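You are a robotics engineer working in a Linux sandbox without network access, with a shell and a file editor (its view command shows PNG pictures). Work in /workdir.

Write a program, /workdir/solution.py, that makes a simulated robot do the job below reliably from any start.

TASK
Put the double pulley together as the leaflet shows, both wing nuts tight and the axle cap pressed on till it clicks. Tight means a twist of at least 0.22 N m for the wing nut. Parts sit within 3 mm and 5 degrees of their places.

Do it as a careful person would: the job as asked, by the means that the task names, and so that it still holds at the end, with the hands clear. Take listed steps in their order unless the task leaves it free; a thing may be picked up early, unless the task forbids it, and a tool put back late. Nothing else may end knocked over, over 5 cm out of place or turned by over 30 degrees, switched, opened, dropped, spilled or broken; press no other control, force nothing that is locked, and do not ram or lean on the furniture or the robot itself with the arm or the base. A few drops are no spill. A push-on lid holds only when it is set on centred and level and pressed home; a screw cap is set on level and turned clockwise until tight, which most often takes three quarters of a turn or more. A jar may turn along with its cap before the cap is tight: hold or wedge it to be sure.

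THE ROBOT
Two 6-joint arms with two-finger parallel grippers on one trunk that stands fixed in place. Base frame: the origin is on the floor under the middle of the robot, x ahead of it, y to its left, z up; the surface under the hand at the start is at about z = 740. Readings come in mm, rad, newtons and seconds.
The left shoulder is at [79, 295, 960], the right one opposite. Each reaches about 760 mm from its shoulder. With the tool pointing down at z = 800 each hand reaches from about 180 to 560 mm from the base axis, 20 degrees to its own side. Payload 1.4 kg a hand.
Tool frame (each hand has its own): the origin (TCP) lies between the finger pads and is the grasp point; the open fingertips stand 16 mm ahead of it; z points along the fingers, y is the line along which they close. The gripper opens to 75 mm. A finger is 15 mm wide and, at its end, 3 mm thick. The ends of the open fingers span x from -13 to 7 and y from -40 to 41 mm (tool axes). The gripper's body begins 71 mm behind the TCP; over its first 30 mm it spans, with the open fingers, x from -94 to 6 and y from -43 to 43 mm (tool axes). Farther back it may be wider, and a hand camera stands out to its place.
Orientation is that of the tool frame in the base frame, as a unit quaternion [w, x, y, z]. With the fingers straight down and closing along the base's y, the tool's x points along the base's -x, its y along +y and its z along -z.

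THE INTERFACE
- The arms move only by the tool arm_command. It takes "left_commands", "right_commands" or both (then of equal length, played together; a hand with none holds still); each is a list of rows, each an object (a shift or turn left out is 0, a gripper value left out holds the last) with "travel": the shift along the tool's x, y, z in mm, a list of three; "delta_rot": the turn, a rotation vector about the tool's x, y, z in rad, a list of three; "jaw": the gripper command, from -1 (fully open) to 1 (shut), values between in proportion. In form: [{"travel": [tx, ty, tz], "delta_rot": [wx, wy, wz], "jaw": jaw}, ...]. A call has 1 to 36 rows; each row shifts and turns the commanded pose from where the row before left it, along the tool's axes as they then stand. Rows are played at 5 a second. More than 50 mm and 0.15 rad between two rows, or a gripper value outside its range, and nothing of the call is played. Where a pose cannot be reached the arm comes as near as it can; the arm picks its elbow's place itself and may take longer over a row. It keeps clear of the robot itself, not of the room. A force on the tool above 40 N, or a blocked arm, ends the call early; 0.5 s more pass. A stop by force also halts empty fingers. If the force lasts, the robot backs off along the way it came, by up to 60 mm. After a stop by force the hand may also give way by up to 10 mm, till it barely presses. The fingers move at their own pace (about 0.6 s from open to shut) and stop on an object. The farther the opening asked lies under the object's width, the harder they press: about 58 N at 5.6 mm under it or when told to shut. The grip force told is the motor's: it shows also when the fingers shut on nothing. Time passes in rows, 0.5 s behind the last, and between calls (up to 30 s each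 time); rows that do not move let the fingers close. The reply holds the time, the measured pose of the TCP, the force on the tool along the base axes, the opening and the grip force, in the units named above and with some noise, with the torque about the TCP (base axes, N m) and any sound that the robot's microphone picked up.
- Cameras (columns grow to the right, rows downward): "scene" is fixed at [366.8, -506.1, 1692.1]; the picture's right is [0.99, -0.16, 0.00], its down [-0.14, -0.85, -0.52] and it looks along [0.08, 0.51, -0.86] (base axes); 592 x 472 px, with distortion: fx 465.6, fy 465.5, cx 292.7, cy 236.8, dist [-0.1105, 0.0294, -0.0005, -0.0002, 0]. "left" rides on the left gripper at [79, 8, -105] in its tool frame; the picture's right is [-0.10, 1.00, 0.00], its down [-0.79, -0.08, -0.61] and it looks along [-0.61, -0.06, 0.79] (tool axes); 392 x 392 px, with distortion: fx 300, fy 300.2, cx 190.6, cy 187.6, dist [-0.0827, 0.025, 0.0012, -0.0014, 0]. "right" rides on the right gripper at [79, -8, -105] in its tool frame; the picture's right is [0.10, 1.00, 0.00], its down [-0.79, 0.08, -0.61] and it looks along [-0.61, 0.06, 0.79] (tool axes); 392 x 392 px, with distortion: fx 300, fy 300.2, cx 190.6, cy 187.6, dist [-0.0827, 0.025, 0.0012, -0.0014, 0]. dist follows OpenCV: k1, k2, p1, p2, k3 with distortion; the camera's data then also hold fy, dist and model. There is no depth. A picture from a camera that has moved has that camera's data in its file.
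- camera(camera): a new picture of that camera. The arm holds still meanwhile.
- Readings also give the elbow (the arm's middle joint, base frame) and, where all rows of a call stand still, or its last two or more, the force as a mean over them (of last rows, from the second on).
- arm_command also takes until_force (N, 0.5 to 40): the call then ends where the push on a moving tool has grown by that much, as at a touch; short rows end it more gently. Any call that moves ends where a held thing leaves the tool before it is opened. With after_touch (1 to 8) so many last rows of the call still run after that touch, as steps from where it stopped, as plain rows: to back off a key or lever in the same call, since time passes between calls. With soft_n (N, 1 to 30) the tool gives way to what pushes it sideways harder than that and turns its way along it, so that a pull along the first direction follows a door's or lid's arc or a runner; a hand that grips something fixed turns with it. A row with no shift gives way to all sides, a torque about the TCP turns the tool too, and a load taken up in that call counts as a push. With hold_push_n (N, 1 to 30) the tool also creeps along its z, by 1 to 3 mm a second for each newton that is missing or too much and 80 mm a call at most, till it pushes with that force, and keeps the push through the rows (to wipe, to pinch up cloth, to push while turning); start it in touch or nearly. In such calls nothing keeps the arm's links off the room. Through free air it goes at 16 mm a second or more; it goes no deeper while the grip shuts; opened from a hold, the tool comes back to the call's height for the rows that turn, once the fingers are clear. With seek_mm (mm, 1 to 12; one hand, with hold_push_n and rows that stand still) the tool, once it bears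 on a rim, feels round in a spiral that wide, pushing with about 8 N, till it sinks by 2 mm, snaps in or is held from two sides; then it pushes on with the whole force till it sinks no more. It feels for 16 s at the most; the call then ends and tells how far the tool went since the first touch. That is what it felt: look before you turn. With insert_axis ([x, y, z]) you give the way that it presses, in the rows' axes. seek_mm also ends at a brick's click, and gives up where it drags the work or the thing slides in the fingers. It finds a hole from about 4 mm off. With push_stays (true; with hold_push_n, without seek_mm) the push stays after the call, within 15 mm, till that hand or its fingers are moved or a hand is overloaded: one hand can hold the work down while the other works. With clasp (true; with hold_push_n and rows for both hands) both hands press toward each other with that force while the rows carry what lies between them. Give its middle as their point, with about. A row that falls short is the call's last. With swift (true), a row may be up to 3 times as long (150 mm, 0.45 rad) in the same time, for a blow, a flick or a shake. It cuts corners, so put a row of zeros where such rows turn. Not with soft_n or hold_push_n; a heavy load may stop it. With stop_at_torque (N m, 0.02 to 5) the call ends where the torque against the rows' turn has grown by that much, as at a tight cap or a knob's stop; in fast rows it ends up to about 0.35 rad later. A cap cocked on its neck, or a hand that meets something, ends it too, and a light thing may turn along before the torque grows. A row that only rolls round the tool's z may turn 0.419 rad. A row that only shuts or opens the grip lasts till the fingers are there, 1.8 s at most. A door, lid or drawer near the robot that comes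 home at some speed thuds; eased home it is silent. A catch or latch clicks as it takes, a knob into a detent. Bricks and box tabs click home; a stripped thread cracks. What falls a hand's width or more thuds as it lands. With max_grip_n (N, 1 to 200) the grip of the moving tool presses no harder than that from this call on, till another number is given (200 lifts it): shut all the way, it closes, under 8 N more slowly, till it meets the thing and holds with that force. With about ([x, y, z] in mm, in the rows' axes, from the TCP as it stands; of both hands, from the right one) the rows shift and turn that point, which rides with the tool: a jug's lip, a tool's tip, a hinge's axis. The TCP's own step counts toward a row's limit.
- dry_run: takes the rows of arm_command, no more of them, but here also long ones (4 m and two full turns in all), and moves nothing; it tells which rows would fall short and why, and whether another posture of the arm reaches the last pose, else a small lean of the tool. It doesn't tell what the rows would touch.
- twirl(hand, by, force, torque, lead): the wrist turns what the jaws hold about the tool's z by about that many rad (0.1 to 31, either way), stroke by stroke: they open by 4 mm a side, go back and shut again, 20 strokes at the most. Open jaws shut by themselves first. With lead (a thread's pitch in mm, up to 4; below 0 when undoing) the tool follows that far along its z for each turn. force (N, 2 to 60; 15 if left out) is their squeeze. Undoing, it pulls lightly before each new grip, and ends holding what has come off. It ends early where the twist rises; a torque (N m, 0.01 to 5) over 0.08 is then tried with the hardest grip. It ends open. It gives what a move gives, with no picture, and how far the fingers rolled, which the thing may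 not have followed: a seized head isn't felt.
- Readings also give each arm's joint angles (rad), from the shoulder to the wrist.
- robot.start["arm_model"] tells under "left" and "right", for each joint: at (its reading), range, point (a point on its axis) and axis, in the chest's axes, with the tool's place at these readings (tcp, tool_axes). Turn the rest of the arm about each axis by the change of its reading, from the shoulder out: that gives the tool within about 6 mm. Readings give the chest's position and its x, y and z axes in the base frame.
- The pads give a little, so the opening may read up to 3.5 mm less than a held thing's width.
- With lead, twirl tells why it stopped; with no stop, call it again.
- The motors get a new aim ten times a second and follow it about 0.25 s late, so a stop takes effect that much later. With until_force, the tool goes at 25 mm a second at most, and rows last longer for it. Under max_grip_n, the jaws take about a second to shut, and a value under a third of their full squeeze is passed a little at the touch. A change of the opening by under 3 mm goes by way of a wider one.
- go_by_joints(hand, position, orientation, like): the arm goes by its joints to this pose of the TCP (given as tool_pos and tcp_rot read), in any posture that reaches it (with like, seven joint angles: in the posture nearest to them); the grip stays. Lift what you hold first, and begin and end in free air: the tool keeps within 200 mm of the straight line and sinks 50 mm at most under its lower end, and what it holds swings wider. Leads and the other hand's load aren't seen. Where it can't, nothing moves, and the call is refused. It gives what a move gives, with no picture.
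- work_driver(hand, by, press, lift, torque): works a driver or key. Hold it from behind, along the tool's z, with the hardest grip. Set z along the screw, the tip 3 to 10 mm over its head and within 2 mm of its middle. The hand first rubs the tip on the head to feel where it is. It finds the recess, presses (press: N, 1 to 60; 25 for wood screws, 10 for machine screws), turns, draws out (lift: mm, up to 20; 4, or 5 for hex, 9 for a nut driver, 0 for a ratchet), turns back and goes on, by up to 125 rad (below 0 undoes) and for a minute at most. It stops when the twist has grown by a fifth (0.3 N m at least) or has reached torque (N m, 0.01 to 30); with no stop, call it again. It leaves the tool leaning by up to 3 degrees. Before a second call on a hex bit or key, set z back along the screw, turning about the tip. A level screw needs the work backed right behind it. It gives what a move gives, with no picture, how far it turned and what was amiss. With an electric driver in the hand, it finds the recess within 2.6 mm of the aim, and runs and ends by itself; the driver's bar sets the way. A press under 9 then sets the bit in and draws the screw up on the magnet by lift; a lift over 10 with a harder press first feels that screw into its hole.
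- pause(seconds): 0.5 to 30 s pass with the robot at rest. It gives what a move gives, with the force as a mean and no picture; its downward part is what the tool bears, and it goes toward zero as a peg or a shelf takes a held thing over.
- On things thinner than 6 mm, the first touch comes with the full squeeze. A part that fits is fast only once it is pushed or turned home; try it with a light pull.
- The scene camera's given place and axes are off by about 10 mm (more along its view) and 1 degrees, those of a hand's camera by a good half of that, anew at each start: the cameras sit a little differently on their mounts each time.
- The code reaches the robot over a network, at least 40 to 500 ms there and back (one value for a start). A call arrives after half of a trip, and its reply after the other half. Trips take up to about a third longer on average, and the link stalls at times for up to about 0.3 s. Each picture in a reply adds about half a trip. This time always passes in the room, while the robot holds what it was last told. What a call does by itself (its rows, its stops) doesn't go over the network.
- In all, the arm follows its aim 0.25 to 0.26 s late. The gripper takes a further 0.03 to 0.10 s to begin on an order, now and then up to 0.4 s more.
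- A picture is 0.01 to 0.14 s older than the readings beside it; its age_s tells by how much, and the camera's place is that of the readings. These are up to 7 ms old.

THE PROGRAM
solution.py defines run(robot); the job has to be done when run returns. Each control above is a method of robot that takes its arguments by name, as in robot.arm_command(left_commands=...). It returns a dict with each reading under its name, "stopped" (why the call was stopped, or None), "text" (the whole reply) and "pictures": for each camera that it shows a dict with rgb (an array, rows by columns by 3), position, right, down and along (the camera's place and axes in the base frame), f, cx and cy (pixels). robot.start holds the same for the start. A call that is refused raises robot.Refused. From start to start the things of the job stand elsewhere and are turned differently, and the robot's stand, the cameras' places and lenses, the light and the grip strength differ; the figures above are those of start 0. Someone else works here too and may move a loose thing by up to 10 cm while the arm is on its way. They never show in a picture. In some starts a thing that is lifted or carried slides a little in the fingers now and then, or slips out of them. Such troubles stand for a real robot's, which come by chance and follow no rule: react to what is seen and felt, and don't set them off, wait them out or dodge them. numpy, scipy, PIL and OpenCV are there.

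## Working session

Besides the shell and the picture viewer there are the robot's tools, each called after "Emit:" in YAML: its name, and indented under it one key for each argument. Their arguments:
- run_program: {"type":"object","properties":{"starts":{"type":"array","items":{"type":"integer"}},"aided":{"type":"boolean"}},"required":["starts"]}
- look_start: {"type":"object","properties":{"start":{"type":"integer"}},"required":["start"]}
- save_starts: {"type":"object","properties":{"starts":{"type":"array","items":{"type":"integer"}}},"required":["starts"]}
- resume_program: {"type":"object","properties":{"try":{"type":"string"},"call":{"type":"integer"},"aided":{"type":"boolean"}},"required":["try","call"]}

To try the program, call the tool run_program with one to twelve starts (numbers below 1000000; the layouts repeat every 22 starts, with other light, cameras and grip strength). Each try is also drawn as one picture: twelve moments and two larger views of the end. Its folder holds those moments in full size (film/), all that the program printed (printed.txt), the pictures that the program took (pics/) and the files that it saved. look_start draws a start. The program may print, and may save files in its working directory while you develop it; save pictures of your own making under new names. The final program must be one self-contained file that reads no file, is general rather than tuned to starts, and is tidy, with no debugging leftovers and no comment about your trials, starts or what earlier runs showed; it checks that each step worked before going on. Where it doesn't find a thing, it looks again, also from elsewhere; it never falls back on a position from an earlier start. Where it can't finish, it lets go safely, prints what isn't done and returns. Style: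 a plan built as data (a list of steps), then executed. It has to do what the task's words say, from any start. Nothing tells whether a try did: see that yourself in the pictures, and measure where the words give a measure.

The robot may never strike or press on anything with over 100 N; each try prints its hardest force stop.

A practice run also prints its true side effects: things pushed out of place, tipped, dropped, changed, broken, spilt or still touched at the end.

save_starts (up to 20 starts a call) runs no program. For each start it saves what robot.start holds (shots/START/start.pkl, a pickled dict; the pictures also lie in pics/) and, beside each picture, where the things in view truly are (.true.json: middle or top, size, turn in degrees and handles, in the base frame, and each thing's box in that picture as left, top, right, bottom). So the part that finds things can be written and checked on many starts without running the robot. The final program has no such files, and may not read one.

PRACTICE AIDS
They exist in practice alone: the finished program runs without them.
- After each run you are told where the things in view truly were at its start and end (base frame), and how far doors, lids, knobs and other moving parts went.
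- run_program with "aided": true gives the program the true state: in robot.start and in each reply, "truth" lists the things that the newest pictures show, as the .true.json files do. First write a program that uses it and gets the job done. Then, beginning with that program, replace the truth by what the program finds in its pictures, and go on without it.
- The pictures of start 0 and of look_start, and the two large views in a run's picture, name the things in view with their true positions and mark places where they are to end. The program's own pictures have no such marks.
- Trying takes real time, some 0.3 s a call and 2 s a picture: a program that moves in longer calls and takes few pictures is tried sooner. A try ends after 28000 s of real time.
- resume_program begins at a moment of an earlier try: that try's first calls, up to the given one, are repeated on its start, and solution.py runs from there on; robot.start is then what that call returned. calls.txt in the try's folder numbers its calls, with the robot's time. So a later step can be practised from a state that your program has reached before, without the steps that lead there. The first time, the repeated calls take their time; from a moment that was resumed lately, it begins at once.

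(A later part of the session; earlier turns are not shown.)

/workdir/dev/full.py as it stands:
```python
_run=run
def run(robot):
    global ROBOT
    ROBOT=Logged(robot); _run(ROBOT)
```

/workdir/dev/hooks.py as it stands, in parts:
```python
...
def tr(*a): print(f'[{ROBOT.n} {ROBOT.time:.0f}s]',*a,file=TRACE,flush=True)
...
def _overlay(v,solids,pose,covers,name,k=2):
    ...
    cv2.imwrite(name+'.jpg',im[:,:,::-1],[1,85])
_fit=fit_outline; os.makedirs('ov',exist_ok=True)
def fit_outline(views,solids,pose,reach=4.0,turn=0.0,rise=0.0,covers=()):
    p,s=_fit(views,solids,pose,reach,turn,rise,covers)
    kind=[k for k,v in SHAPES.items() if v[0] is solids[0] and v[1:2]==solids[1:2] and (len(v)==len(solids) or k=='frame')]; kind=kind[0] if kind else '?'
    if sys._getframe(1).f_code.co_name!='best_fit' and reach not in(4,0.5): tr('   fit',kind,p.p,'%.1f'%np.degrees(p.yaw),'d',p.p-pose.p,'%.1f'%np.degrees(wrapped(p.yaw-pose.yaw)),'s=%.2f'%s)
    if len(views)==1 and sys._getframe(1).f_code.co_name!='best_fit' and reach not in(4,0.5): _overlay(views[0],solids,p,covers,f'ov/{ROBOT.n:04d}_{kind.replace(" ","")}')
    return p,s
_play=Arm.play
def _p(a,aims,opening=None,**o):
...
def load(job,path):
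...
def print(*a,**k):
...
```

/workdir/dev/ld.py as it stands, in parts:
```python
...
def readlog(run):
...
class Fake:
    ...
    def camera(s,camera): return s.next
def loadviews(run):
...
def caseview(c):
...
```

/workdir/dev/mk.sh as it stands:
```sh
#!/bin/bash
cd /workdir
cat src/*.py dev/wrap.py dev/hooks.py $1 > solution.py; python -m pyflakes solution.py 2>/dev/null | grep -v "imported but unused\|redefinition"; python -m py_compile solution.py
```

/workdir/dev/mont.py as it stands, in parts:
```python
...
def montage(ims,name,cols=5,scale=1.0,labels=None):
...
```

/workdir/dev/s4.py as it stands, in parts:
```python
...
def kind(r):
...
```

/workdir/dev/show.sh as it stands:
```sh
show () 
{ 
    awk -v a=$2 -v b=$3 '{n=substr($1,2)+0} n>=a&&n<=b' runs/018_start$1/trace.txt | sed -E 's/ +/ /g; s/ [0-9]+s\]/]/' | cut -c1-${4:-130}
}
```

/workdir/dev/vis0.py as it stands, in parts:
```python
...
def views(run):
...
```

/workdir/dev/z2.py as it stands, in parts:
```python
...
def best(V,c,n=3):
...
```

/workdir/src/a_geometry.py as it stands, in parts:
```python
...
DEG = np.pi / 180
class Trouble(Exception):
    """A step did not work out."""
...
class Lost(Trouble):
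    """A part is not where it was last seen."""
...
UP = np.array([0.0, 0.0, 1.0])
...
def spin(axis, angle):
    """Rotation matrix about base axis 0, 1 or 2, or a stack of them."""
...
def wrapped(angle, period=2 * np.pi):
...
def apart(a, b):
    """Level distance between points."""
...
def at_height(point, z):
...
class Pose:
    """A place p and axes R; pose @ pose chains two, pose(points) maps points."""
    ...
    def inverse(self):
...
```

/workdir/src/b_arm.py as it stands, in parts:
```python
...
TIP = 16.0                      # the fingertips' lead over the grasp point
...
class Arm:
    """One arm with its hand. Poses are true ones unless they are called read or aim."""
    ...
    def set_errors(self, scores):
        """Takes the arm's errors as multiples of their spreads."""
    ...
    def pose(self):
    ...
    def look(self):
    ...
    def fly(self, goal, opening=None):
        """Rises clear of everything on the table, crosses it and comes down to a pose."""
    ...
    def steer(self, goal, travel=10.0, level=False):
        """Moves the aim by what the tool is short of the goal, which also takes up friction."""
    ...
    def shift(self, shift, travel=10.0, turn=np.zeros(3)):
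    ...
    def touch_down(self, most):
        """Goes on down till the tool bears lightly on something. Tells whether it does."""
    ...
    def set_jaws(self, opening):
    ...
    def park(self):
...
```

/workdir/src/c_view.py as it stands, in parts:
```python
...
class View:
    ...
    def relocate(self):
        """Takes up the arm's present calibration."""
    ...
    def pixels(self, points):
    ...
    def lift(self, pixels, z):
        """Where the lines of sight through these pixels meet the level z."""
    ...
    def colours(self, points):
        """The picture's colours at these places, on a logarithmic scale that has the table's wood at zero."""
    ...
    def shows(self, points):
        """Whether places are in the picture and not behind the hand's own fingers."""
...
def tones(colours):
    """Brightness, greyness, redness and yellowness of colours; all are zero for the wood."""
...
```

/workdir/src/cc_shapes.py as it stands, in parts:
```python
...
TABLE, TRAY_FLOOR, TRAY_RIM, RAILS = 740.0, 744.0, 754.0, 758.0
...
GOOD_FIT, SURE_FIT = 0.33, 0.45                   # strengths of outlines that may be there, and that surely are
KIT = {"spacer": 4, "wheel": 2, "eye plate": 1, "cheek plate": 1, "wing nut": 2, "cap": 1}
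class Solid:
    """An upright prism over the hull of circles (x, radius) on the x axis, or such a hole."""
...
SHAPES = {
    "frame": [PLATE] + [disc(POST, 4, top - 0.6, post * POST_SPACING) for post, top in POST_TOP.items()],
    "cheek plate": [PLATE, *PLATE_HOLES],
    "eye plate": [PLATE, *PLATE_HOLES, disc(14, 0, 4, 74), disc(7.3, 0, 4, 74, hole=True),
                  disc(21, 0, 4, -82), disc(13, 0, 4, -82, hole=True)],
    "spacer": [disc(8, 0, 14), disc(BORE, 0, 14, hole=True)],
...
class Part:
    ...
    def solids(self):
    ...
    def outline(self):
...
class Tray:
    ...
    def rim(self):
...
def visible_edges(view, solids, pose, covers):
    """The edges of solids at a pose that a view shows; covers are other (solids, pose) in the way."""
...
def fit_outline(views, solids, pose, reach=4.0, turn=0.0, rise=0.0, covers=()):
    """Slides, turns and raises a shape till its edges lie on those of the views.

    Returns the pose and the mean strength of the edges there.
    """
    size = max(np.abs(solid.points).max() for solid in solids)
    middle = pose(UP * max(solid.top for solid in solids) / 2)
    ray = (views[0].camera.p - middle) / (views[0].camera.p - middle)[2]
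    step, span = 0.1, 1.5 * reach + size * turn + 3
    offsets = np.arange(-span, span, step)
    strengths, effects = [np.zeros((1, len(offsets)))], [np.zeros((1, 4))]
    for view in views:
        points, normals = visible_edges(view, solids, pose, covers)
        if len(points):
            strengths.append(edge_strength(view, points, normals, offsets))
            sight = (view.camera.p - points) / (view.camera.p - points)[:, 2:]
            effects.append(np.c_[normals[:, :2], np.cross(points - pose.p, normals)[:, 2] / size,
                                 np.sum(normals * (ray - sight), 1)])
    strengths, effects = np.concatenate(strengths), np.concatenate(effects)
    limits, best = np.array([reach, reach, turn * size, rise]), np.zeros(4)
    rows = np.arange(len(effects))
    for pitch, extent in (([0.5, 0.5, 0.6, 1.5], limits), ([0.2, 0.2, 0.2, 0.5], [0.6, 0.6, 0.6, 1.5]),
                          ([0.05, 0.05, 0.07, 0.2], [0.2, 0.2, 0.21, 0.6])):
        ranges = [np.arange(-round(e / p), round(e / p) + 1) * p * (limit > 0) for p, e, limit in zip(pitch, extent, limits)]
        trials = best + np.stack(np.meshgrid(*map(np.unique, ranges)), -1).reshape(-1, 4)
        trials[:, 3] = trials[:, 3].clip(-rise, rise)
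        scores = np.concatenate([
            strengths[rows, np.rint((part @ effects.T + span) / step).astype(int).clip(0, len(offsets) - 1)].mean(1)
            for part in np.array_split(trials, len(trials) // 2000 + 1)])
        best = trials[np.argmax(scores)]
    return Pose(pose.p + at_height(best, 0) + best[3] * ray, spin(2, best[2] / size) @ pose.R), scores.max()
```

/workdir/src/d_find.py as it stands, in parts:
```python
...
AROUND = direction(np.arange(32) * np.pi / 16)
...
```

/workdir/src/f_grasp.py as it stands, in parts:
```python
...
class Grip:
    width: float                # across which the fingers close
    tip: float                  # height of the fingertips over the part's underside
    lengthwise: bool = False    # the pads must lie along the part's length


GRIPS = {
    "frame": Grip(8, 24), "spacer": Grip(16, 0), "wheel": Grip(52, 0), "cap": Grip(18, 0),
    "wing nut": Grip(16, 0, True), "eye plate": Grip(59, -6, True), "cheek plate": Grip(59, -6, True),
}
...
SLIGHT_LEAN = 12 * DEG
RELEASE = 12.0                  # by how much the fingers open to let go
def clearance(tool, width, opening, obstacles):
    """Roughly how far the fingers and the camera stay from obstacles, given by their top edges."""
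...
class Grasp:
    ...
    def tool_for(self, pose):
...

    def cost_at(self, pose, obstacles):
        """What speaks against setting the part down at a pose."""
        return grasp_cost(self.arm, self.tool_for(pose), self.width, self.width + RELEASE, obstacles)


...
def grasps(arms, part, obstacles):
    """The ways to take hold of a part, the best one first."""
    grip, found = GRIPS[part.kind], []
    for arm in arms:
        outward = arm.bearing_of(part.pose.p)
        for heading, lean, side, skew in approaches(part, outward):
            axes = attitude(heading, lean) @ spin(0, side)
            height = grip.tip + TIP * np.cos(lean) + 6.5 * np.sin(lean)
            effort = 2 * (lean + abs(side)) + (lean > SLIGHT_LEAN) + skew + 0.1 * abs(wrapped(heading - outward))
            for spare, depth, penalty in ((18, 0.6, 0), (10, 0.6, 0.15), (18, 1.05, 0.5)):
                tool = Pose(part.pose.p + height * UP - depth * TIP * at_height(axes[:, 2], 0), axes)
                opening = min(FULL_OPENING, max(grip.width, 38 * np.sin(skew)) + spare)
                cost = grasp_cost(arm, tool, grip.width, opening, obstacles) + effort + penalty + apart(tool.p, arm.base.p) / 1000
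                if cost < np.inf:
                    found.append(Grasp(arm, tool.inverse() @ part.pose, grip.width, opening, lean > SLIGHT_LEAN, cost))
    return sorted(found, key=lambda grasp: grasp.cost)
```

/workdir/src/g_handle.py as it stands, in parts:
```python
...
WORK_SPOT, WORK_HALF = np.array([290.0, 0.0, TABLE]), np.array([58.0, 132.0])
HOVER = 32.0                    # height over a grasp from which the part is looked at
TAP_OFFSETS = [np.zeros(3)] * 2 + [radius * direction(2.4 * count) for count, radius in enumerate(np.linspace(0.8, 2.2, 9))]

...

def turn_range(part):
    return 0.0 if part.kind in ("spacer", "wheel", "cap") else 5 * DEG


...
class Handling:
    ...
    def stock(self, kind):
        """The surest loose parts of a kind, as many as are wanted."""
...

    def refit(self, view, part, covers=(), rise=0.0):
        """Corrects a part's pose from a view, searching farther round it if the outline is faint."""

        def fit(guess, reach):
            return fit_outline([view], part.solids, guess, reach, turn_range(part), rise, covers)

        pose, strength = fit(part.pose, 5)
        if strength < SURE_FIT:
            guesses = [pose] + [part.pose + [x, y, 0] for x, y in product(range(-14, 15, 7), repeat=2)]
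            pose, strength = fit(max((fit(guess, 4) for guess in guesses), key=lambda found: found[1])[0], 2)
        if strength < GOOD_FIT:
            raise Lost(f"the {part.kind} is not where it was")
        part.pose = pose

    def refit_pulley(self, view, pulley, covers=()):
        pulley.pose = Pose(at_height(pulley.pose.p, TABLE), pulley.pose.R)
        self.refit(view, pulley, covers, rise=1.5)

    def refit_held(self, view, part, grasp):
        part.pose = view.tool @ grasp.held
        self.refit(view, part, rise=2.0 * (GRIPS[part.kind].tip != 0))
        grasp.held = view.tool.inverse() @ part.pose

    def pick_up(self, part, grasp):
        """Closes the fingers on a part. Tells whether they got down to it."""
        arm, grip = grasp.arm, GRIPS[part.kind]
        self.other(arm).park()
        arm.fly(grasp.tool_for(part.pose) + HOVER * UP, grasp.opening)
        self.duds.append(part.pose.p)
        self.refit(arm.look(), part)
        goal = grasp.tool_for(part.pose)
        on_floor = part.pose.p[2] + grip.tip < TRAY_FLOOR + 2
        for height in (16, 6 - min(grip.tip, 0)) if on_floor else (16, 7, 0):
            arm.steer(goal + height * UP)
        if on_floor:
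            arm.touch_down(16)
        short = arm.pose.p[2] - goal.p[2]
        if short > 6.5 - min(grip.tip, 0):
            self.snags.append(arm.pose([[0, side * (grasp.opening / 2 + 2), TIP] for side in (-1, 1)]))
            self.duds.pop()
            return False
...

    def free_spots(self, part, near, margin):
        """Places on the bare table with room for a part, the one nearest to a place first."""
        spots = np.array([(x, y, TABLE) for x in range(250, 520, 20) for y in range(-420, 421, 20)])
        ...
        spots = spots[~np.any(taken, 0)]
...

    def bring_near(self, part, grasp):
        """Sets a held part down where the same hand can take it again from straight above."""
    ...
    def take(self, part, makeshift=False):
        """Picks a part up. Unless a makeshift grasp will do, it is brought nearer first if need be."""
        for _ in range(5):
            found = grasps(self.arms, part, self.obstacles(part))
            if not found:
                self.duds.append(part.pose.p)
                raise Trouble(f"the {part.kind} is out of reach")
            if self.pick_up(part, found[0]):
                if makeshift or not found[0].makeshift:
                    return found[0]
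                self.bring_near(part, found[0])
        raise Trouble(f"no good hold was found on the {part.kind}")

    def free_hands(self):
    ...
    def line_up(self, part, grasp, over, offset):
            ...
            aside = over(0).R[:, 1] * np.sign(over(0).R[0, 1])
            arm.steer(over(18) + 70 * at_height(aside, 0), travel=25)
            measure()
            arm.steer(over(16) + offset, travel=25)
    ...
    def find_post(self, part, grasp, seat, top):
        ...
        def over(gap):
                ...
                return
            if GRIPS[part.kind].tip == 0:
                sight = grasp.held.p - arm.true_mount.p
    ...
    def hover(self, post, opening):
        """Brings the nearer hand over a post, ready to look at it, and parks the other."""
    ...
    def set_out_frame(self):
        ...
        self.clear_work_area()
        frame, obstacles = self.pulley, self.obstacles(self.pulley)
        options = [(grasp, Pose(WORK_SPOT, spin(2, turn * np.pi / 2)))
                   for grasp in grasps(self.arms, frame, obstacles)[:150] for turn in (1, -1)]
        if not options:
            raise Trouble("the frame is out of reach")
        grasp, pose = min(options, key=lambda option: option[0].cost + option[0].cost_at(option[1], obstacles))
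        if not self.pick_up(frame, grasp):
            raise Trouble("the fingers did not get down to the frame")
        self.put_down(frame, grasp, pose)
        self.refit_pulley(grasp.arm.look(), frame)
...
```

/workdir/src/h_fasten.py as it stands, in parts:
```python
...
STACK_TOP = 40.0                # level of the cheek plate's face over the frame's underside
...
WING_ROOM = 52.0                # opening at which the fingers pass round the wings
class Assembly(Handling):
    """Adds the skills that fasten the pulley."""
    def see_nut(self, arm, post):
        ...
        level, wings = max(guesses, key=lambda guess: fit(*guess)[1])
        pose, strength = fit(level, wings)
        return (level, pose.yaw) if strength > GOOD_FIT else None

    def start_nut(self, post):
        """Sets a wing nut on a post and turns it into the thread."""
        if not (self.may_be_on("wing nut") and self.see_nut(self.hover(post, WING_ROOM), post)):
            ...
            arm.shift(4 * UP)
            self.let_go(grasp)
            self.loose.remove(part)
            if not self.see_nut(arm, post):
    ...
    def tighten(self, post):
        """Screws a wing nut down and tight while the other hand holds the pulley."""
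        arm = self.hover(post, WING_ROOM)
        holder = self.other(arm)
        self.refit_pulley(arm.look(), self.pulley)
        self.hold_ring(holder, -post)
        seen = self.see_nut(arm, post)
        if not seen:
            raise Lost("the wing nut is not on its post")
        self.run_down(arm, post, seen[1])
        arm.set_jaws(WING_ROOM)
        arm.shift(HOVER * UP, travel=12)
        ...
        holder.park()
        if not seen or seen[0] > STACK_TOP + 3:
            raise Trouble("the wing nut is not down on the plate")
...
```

View /workdir/tmp/a.png

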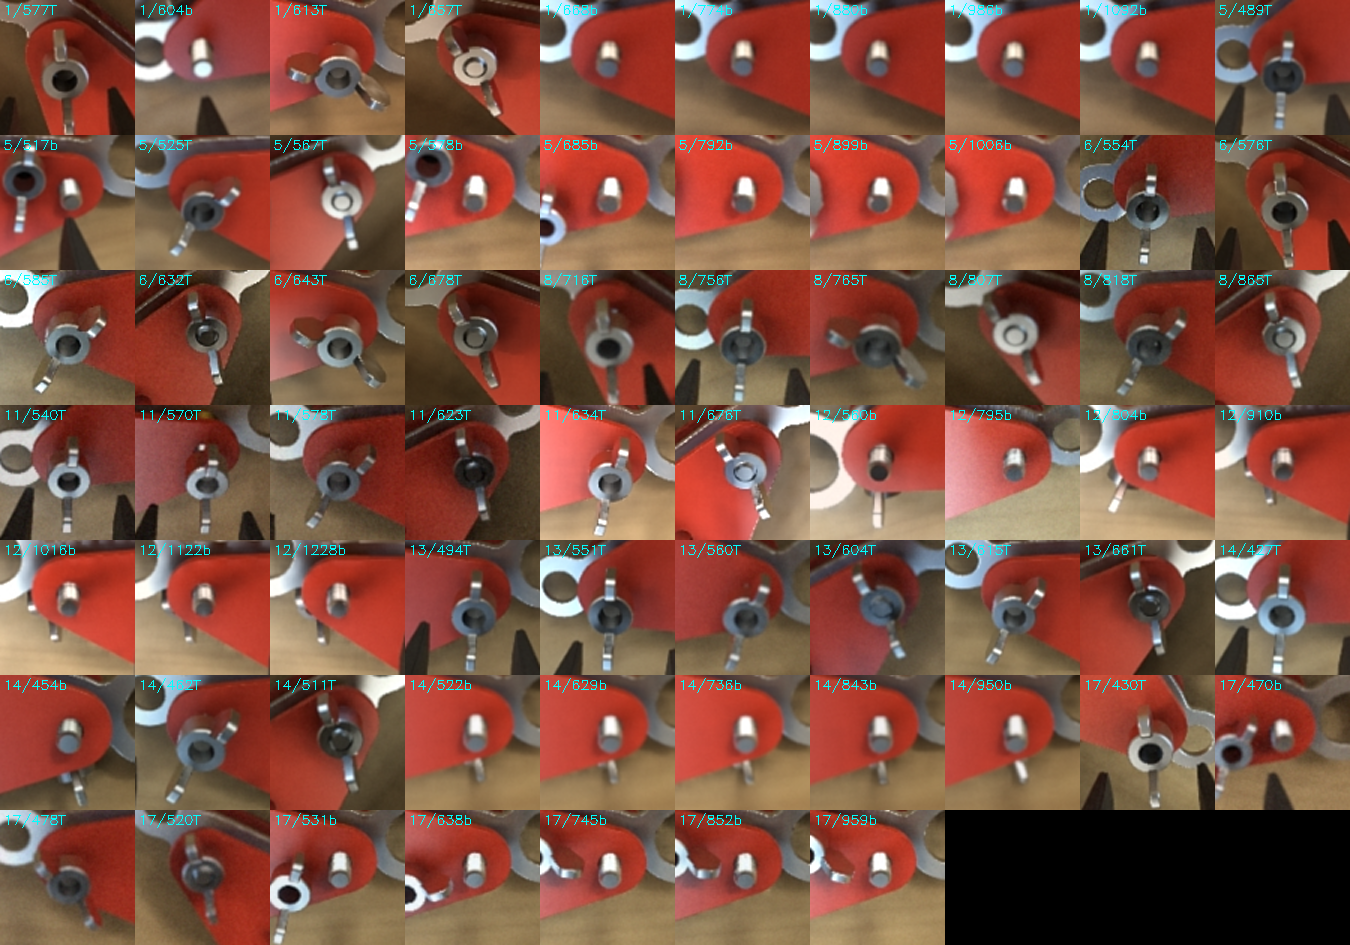

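```bash
cd /workdir; python - <<'E'
p='src/cc_shapes.py'; s=open(p).read()
s=s.replace('''    Returns the pose and the mean strength of the edges there.
    """
    size =''','''    reach is how far it may slide, or a pair: along and across the way that the camera looks.
    Returns the pose and the mean strength of the edges there.
    """
    axes = spin(2, views[0].tool.heading)
    size =''')
s=s.replace("1.5 * reach + size","1.5 * np.max(reach) + size")
s=s.replace("np.c_[normals[:, :2], np.cross","np.c_[normals @ axes[:, :2], np.cross")
s=s.replace("np.array([reach, reach, turn * size, rise]), np.zeros(4)","np.r_[np.broadcast_to(reach, 2), turn * size, rise], np.zeros(4)")
s=s.replace("Pose(pose.p + at_height(best, 0) + best[3] * ray","Pose(pose.p + axes[:, :2] @ best[:2] + best[3] * ray")
open(p,'w').write(s)
E
cat > dev/n2.py <<'E'
exec(open('/workdir/dev/ld.py').read())
C=[c for c in pickle.load(open('tmp/cases_018.pkl','rb')) if c['what']=='held']; ims=[]; lab=[]; R={}
for c in C:
    v=caseview(c); k=c['kind']; h=c['held'].copy(); h[1]=0
    yaw=v.tool.heading if k=='wing nut' else c['yaw']*DEG
    e=Pose(v.tool(h),spin(2,yaw)); part=Part(k)
    fits=[fit_outline([v],part.solids,e@Pose(np.zeros(3),spin(2,t*DEG)),(5,1.0),turn_range(part),2.0*('plate' in k)) for t in ((-24,-12,0,12,24) if k=='wing nut' else (0,))]
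    p,s=max(fits,key=lambda f:f[1]); d=v.tool.inverse()(p.p)-h
    R.setdefault(k,[]).append((d[0],d[1],s,np.degrees(wrapped(p.yaw-yaw))))
    if k=='wing nut' and (c['run'],c['pick']) not in [l[1] for l in lab] or s<0.4 or abs(d[0])>3.5 :
        u=v.pixels(e.p+10*UP).astype(int); im=cv2.resize(v.rgb,None,fx=2,fy=2,interpolation=cv2.INTER_CUBIC); P,N=visible_edges(v,part.solids,p,())
        for q in (v.pixels(P)+.5)*2-.5: cv2.circle(im,(int(q[0]*16),int(q[1]*16)),10,(0,255,0),-1,cv2.LINE_AA,4)
        ims.append(im[2*u[1]-85:2*u[1]+85,2*u[0]-65:2*u[0]+65]); lab.append((f"{c['run'][9:]}/{c['n']} {s:.2f}",(c['run'],c['pick'])))
for k,r in R.items(): print(k,len(r)); print(np.percentile(r,[0,5,50,95,100],axis=0).T)
montage(ims,'tmp/a.png',10,1,[l[0] for l in lab])
E
python dev/n2.py
```

```text
spacer 220
[[-2.05 -1.    0.35  2.8   3.15]
 [-0.85 -0.35  0.05  0.4   0.65]
 [ 0.38  0.43  0.52  0.59  0.66]
 [ 0.    0.    0.    0.    0.  ]]
wheel 74
[[-0.8  -0.32  0.4   1.45  1.5 ]
 [-0.25 -0.17  0.05  0.2   0.3 ]
 [ 0.42  0.46  0.52  0.56  0.59]
 [ 0.    0.    0.    0.    0.  ]]
eye plate 26
[[-1.15 -0.99  0.43  1.12  1.19]
 [-0.6  -0.59 -0.35  0.4   0.42]
 [ 0.52  0.52  0.57  0.61  0.63]
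 [-0.34 -0.32  0.02  0.24  0.41]]
cheek plate 28
[[-1.58 -1.5   0.34  1.3   1.32]
 [-0.75 -0.72 -0.59  0.21  0.26]
 [ 0.63  0.67  0.69  0.72  0.74]
 [-0.24 -0.12  0.05  0.24  0.3 ]]
wing nut 80
[[ -1.4   -1.1   -0.1    1.04   1.39]
 [ -0.45  -0.25   0.15   0.51   0.9 ]
 [  0.43   0.45   0.53   0.59   0.6 ]
 [-19.92 -19.5   -0.21  20.35  30.74]]
cap 14
[[-0.4  -0.33  0.05  0.53  0.6 ]
 [ 0.    0.03  0.15  0.28  0.35]
 [ 0.67  0.68  0.74  0.78  0.78]
 [ 0.    0.    0.    0.    0.  ]]
```

View /workdir/tmp/a.png

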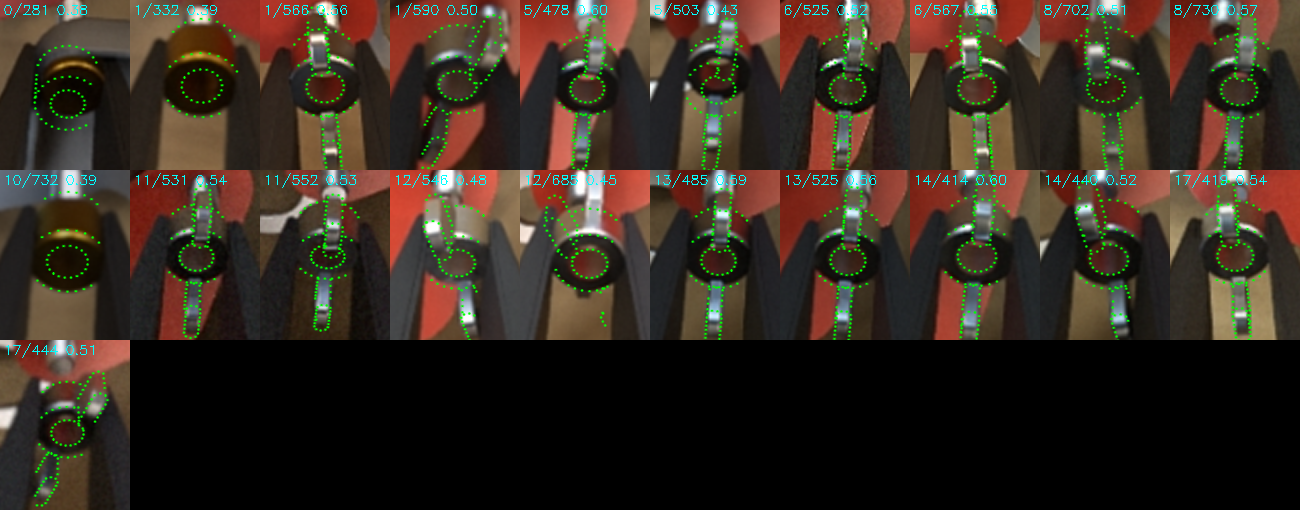

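```bash
cd /workdir; cat > dev/n3.py <<'E'
exec(open('/workdir/dev/ld.py').read())
arms,V,truth=loadviews('018_start13'); ck=pickle.load(open('runs/018_start13/ck_90.pkl','rb')) if os.path.exists('runs/018_start13/ck_90.pkl') else None
for a,x in zip(arms.values(),ck['arms']): a.set_errors(x[0])
ims=[];lab=[]
for v in V: v.relocate()
W=sorted(V,key=lambda v:v.lift([196,150],740)[0])[:3]+[v for v in V if v.call in (207,423)]
for v in W:
    im=v.rgb.copy()
    for x,z,col in((200,740,(0,255,0)),(150,740,(255,0,0)),(150,860,(0,0,255))):
        P=np.array([[x,y,z] for y in range(-400,400,8)]); 
        for u in v.pixels(P)[v.shows(P)]: cv2.circle(im,tuple(u.astype(int).tolist()),1,col,-1)
    ims.append(im); lab.append(f'{v.call} {v.camera.p.round()}')
montage(ims,'tmp/a.png',3,1,lab)
E
python dev/n3.py
```

```text
(no output)
```

View /workdir/tmp/a.png

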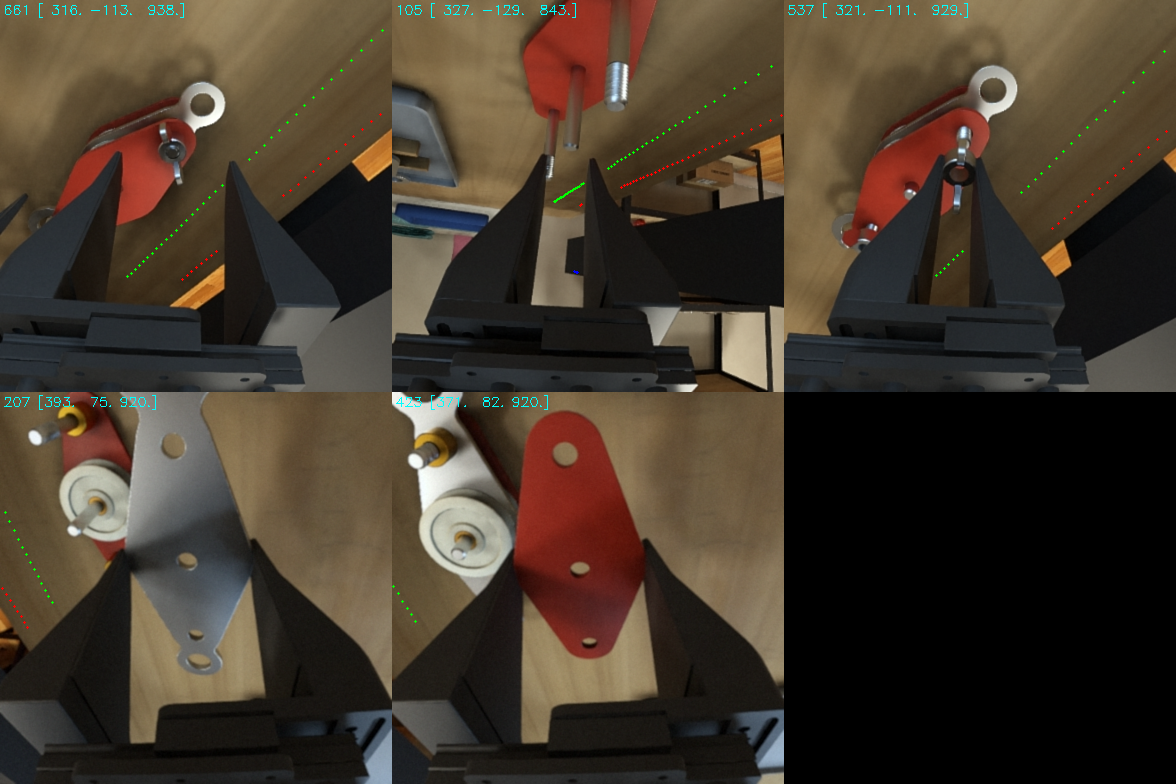

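```bash
cd /workdir; python - <<'E'
def edit(p,*pairs):
    s=open(p).read()
    for a,b in pairs:
        assert s.count(a)==1,(p,a,s.count(a))
        s=s.replace(a,b)
    open(p,'w').write(s)

edit('src/f_grasp.py',
('''    width: float
    opening: float              # of the fingers on their way down
''','''    width: float
    tip: float
    opening: float              # of the fingers on their way down
'''),
('''    grip, found = GRIPS[part.kind], []
    for arm in arms:''','''    grip, found = GRIPS[part.kind], []
    styles = [(grip.tip, 18, 0.6, 0), (grip.tip, 10, 0.6, 0.15), (grip.tip, 18, 1.05, 0.5)]
    over_rim = TRAY_RIM + 0.5 - part.pose.p[2]
    if 10 < over_rim < part.solids[0].top - 1:
        styles.append((over_rim, 10, 0.6, 1.5))
    for arm in arms:'''),
('''            height = grip.tip + TIP * np.cos(lean) + 6.5 * np.sin(lean)
''',''),
('''            for spare, depth, penalty in ((18, 0.6, 0), (10, 0.6, 0.15), (18, 1.05, 0.5)):
''','''            for tip, spare, depth, penalty in styles:
                height = tip + TIP * np.cos(lean) + 6.5 * np.sin(lean)
'''),
('''                    found.append(Grasp(arm, tool.inverse() @ part.pose, grip.width, opening, lean > SLIGHT_LEAN, cost))
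''','''                    makeshift = lean > SLIGHT_LEAN or tip > grip.tip
                    found.append(Grasp(arm, tool.inverse() @ part.pose, grip.width, tip, opening, makeshift, cost))
'''),
('''    """The ways to take hold of a part, the best one first."""''','''    """The ways to take hold of a part, the best one first. In a tray's corner it is nipped just above the rim."""'''),
('''    def cost_at(self''','''    def centre(self):
        """Takes it that the part lies midway between the fingers."""
        across = at_height(self.arm.pose.R[:, 1], 0) @ self.arm.pose.R
        self.held = self.held + across * -self.held.p[1] / across[1]

    def cost_at(self'''),
)

s=open('src/g_handle.py').read()
a=s.index('    def refit(self'); b=s.index('    def free_spots')
s=s[:a]+'''    def refit(self, view, part, covers=(), rise=0.0):
        """Corrects a part's pose from a view, searching farther round it if the outline is faint."""

        def fit(guesses, reach):
            return best_outline(view, part, guesses, reach, rise, covers)

        def shown(pose):
            return view.shows(replace(part, pose=pose).outline()).mean()

        pose, strength = fit(turned(part, part.pose, 84), 5)
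        if strength < SURE_FIT:
            places = [part.pose + [x, y, 0] for x, y in product(range(-14, 15, 7), repeat=2)]
            guesses = [guess for place in places if shown(place) >= 0.8 * shown(part.pose) for guess in turned(part, place, 84)]
            other, better = fit([fit(guesses, 4)[0]], 2)
            if better > strength + 0.05:
                pose, strength = other, better
        if strength < GOOD_FIT:
            raise Lost(f"the {part.kind} is not where it was")
        part.pose = pose

    def refit_pulley(self, view, pulley, covers=()):
        pulley.pose = Pose(at_height(pulley.pose.p, TABLE), pulley.pose.R)
        self.refit(view, pulley, covers, rise=1.5)

    def refit_held(self, view, part, grasp):
        """Sees how far a part has slid or turned between the fingers."""
        grasp.centre()
        part.pose, strength = best_outline(view, part, turned(part, view.tool @ grasp.held, 24), (5, 1), 2.0 * (grasp.tip != 0))
        if strength < GOOD_FIT:
            raise Lost(f"the {part.kind} does not lie well in the fingers")
        grasp.held = view.tool.inverse() @ part.pose

    def pick_up(self, part, grasp):
        """Closes the fingers on a part. Tells whether they hold it; if not, the grasp needs a second thought."""
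        arm, planned = grasp.arm, part.pose
        self.other(arm).park()
        arm.fly(grasp.tool_for(planned) + HOVER * UP, grasp.opening)
        self.refit(arm.look(), part)
        if apart(part.pose.p, planned.p) > 10 or abs(wrapped(part.pose.yaw - planned.yaw)) > 15 * DEG:
            return False
        goal = grasp.tool_for(part.pose)
        on_floor = part.pose.p[2] + grasp.tip < TRAY_FLOOR + 2
        for height in (16, 6 - min(grasp.tip, 0)) if on_floor else (16, 7, 2, 0):
            arm.steer(goal + height * UP)
        if on_floor:
            arm.touch_down(16)
        short, tips = arm.pose.p[2] - goal.p[2], arm.pose([[0, side * (grasp.opening / 2 + 2), TIP] for side in (-1, 1)])
        if short < 6.5 - min(grasp.tip, 0):
            arm.set_jaws(0)
            if arm.opening < grasp.width - 4:
                raise Lost(f"the fingers did not close on the {part.kind}")
            if arm.opening < grasp.width + 0.3 or part.kind == "wing nut" and grasp.makeshift:
                self.carried, grasp.held = (part, grasp), arm.pose.inverse() @ (part.pose + short * UP * (grasp.tip == 0))
                grasp.centre()
                return True
            arm.set_jaws(max(grasp.opening, arm.opening + RELEASE))
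        self.snags.append(tips)
        return False

    def let_go(self, arm):
        held, self.carried = arm.opening, None
        arm.set_jaws(held + RELEASE + 1)
        if arm.opening < held + RELEASE / 3:
            raise Trouble(f"the {arm.name} hand's fingers are hemmed in")
        arm.shift(HOVER * UP, travel=12)

    def put_down(self, part, grasp, pose):
        arm, goal = grasp.arm, grasp.tool_for(pose)
        arm.fly(goal + 25 * UP)
        arm.steer(goal + (7 - min(grasp.tip, 0)) * UP)
        arm.touch_down(20)
        rest = arm.pose @ grasp.held
        part.pose = Pose(at_height(rest.p, pose.p[2]), spin(2, rest.yaw))
        arm.shift(4 * UP)
        self.let_go(arm)

'''+s[b:]
open('src/g_handle.py','w').write(s)
edit('src/g_handle.py',
('''def turn_range(part):
    return 0.0 if part.kind in ("spacer", "wheel", "cap") else 5 * DEG
''','''def turned(part, pose, degrees):
    """The poses to try for a part; a wing nut may be turned either way by up to so many degrees."""
    turns = range(-degrees, degrees + 1, 12) if part.kind == "wing nut" else [0]
    return [pose @ Pose(np.zeros(3), spin(2, turn * DEG)) for turn in turns]


def best_outline(view, part, guesses, reach, rise=0.0, covers=()):
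    turn = 0.0 if part.kind in ("spacer", "wheel", "cap") else 6 * DEG
    return max((fit_outline([view], part.solids, guess, reach, turn, rise, covers) for guess in guesses), key=lambda fit: fit[1])
'''),
('np.linspace(0.8, 2.2, 9)','np.linspace(0.8, 2.6, 12)'),
('''        for _ in range(5):
            found = grasps(self.arms, part, self.obstacles(part))
            if not found:
                self.duds.append(part.pose.p)
                raise Trouble(f"the {part.kind} is out of reach")
            if self.pick_up(part, found[0]):
                if makeshift or not found[0].makeshift:
                    return found[0]
                self.bring_near(part, found[0])
        raise Trouble(f"no good hold was found on the {part.kind}")
''','''        try:
            for _ in range(8):
                found = grasps(self.arms, part, self.obstacles(part))
                if not found:
                    raise Trouble(f"the {part.kind} is out of reach")
                if self.pick_up(part, found[0]):
                    if makeshift or not found[0].makeshift:
                        return found[0]
                    self.bring_near(part, found[0])
            raise Trouble(f"no good hold was found on the {part.kind}")
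        except Trouble:
            self.duds.append(part.pose.p)
            raise
'''),
('''            arm.steer(over(18) + 70 * at_height(aside, 0), travel=25)
''','''            for distance in (82, 70):       # the way back takes up the joints' play
                arm.steer(over(18) + distance * at_height(aside, 0), travel=25)
'''),
("if GRIPS[part.kind].tip == 0:","if grasp.tip == 0:"),
("self.let_go(grasp)\n            self.loose","self.let_go(grasp.arm)\n            self.loose"),
('''        frame, obstacles = self.pulley, self.obstacles(self.pulley)
        options = [(grasp, Pose(WORK_SPOT, spin(2, turn * np.pi / 2)))
                   for grasp in grasps(self.arms, frame, obstacles)[:150] for turn in (1, -1)]
        if not options:
            raise Trouble("the frame is out of reach")
        grasp, pose = min(options, key=lambda option: option[0].cost + option[0].cost_at(option[1], obstacles))
        if not self.pick_up(frame, grasp):
            raise Trouble("the fingers did not get down to the frame")
''','''        frame = self.pulley
        for _ in range(3):
            obstacles = self.obstacles(frame)
            options = [(grasp, Pose(WORK_SPOT, spin(2, turn * np.pi / 2)))
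                       for grasp in grasps(self.arms, frame, obstacles)[:150] for turn in (1, -1)]
            if not options:
                raise Trouble("the frame is out of reach")
            grasp, pose = min(options, key=lambda option: option[0].cost + option[0].cost_at(option[1], obstacles))
            if self.pick_up(frame, grasp):
                break
        else:
            raise Trouble("no good hold was found on the frame")
'''),
)
edit('src/h_fasten.py',
('''        pose, strength = fit(level, wings)
        return (level, pose.yaw) if strength > GOOD_FIT else None
''','''        pose, strength = fit(level, wings)
        _, _, red, yellow = tones(view.colours(pose([6 * AROUND + SHAPES["wing nut"][0].top * UP])))
        bare_plate = np.mean(red - yellow.clip(0) > 0.2) > 0.42
        return (level, pose.yaw) if strength > GOOD_FIT and not bare_plate else None
'''),
("self.let_go(grasp)","self.let_go(arm)"),
('''        arm = self.hover(post, WING_ROOM)
        holder = self.other(arm)
        self.refit_pulley(arm.look(), self.pulley)
        self.hold_ring''','''        if self.wanted["wing nut"]:
            self.start_nut(post)
        arm = self.hover(post, WING_ROOM)
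        holder = self.other(arm)
        self.refit_pulley(arm.look(), self.pulley)
        self.hold_ring'''),
('''        if not seen:
            raise Lost("the wing nut is not on its post")
        self.run_down''','''        if not seen:
            self.wanted["wing nut"], self.seat = 1, None
            raise Lost("the wing nut has come off its post")
        self.run_down'''),
("seen[0] > STACK_TOP + 3","seen[0] > STACK_TOP + 4"),
)
E
grep -n "held.p +=" src/*.py; for s in 1 5 6 8 11 13; do grep -h "pick_up 2" runs/018_start$s/trace.txt | sed -E 's/.* w ([0-9.]+).*/\1/' | tr '\n' ' '; echo; done
```

```text
src/g_handle.py:278:                grasp.held.p += sight * gap / sight[2]
50.2 7.4 14.6 14.6 14.7 50.2 57.9 14.6 14.4 49.9 57.9 14.7 14.7 14.1 
14.8 7.2 14.0 14.0 50.0 57.6 14.4 14.8 14.4 14.4 50.8 50.8 57.6 14.8 14.8 
7.3 14.0 13.9 14.0 13.8 49.7 57.5 14.2 13.9 13.9 49.8 49.9 57.9 14.7 14.7 16.6 16.8 
14.1 49.3 7.0 14.1 13.8 49.6 57.6 13.8 13.8 14.7 50.2 50.2 57.3 14.7 14.7 16.6 
14.4 7.2 14.4 14.1 50.5 50.5 57.8 14.1 14.4 49.4 57.4 14.8 14.8 16.7 
7.4 14.4 14.8 50.3 57.3 14.0 13.7 14.0 13.7 49.5 57.7 14.4 14.8 14.0 14.8 16.4 
```

```bash
cd /workdir; cat >> dev/ld.py <<'E'
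def loadjob(path):
    run=path.split('/')[0]; L=readlog(run); job=Assembly(Fake(L[0][2])); d=pickle.load(open('/workdir/runs/'+path,'rb'))
    job.pulley,*job.loose=[Part(k,Pose(p,R),[Solid(*x) for x in f],m) for k,p,R,f,m in d['parts']]; job.trays=[Tray(Pose(p,R)) for p,R in d['trays']]
    for a,(sc,p,R,b,pk,w) in zip(job.arms,d['arms']): a.set_errors(sc); a.wood=w
    return job
E
cat > dev/n4.py <<'E'
exec(open('/workdir/dev/ld.py').read())
for d in sorted(glob.glob('runs/018_*'),key=lambda d:int(d.split('start')[-1])):
    f=min(glob.glob(d+'/ck_*.pkl'),key=lambda f:int(f.split('_')[-1][:-4])); job=loadjob(f[5:]); out=[]
    for k in KIT:
        for p in job.stock(k):
            g=grasps(job.arms,p,job.obstacles(p))
            if not g: out.append(f'{k} NONE'); continue
            g=g[0]; t=g.tool_for(p.pose); c=clearance(t,g.width,g.opening,job.obstacles(p))
            if c<4: out.append(f'{k} {p.pose.p.round()} tip {g.tip} lean {np.degrees(np.arccos(-g.held.R[2,2])):.0f} h {np.degrees(t.heading):.0f} clear {c:.1f} cost {g.cost:.1f}')
    print(d[9:],*out,sep=' | ')
E
python dev/n4.py
```

```text
start0 | spacer [ 402. -257.  744.] tip 10.5 lean 0 h 7 clear 0.5 cost 3.1
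start1 | spacer [ 404. -263.  744.] tip 0 lean 0 h -4 clear 4.0 cost 0.4 | eye plate [469. 297. 758.] tip -6 lean 15 h -67 clear 3.3 cost 1.4 | cheek plate [566. 340. 758.] tip -6 lean 15 h -67 clear 3.5 cost 1.5
start3 | eye plate [436. 197. 758.] tip -6 lean 12 h -78 clear 2.5 cost 1.4 | cheek plate [538. 223. 758.] tip -6 lean 15 h -77 clear 3.8 cost 1.4
start5 | eye plate [432. 377. 758.] tip -6 lean 12 h -77 clear 2.6 cost 1.4 | cheek plate [533. 404. 758.] tip -6 lean 12 h -77 clear 3.1 cost 1.4
start6 | eye plate [453. 382. 758.] tip -6 lean 15 h -90 clear 3.1 cost 1.5
start8 | eye plate [446. 302. 758.] tip -6 lean 12 h -75 clear 1.8 cost 1.7
start10
start11 | eye plate [436. 213. 758.] tip -6 lean 12 h -84 clear 2.4 cost 1.5 | cheek plate [540. 229. 758.] tip -6 lean 15 h -83 clear 3.6 cost 1.5 | wing nut [ 408. -213.  740.] tip 0 lean 11 h -24 clear -0.1 cost 2.5
start12 | wheel [656. -44. 740.] tip 0 lean 51 h -50 clear 3.9 cost 3.8 | eye plate [509. 400. 758.] tip -6 lean 10 h 66 clear 0.5 cost 2.1 | wing nut [ 516. -303.  744.] tip 0 lean 18 h 90 clear 2.3 cost 4.2
start13 | eye plate [443. 190. 758.] tip -6 lean 10 h -88 clear 3.6 cost 1.0 | wing nut [ 459. -448.  744.] tip 0 lean 18 h -90 clear 4.0 cost 2.6
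start14 | eye plate [430. 250. 758.] tip -6 lean 12 h -93 clear 2.5 cost 1.5 | cheek plate [534. 248. 758.] tip -6 lean 12 h 85 clear 1.6 cost 1.9
start17 | eye plate [451. 317. 758.] tip -6 lean 15 h -87 clear 2.4 cost 1.7
```

```bash
cd /workdir; python - <<'E'
p='dev/hooks.py'; s=open(p).read()
s=s.replace("sys._getframe(1).f_code.co_name!='best_fit' and reach not in(4,0.5)","False")
s=s.replace("_play=Arm.play","""def _log(view,part,p0,p,s,covers,tag):
    tr('   fit',part.kind,p.p,'%.1f'%np.degrees(p.yaw),'d',p.p-p0.p,'%.1f'%np.degrees(wrapped(p.yaw-p0.yaw)),'s=%.2f'%s,tag)
    _overlay(view,part.solids,p,covers,f'ov/{ROBOT.n:04d}_{part.kind.replace(" ","")}')
_bo=best_outline
def best_outline(view,part,guesses,reach,rise=0.0,covers=()):
    p,s=_bo(view,part,guesses,reach,rise,covers)
    if reach!=4: _log(view,part,guesses[len(guesses)//2],p,s,covers,{2:'WIDE'}.get(reach,''))
    return p,s
_play=Arm.play""")
a=s.index("_fit=fit_outline"); b=s.index("def _log")
s=s[:a]+"""_fit=fit_outline; os.makedirs('ov',exist_ok=True)
def fit_outline(views,solids,pose,reach=4.0,turn=0.0,rise=0.0,covers=()):
    p,s=_fit(views,solids,pose,reach,turn,rise,covers)
    if reach==0.6: tr('   sits s=%.2f'%s); _overlay(views[0],solids,p,covers,f'ov/{ROBOT.n:04d}_sits')
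    return p,s
"""+s[b:]
open(p,'w').write(s)
E
dev/mk.sh dev/full.py; sed -i 's#runs/018_start#runs/${R:-018}_start#' dev/show.sh
```

```text
(no output)
```

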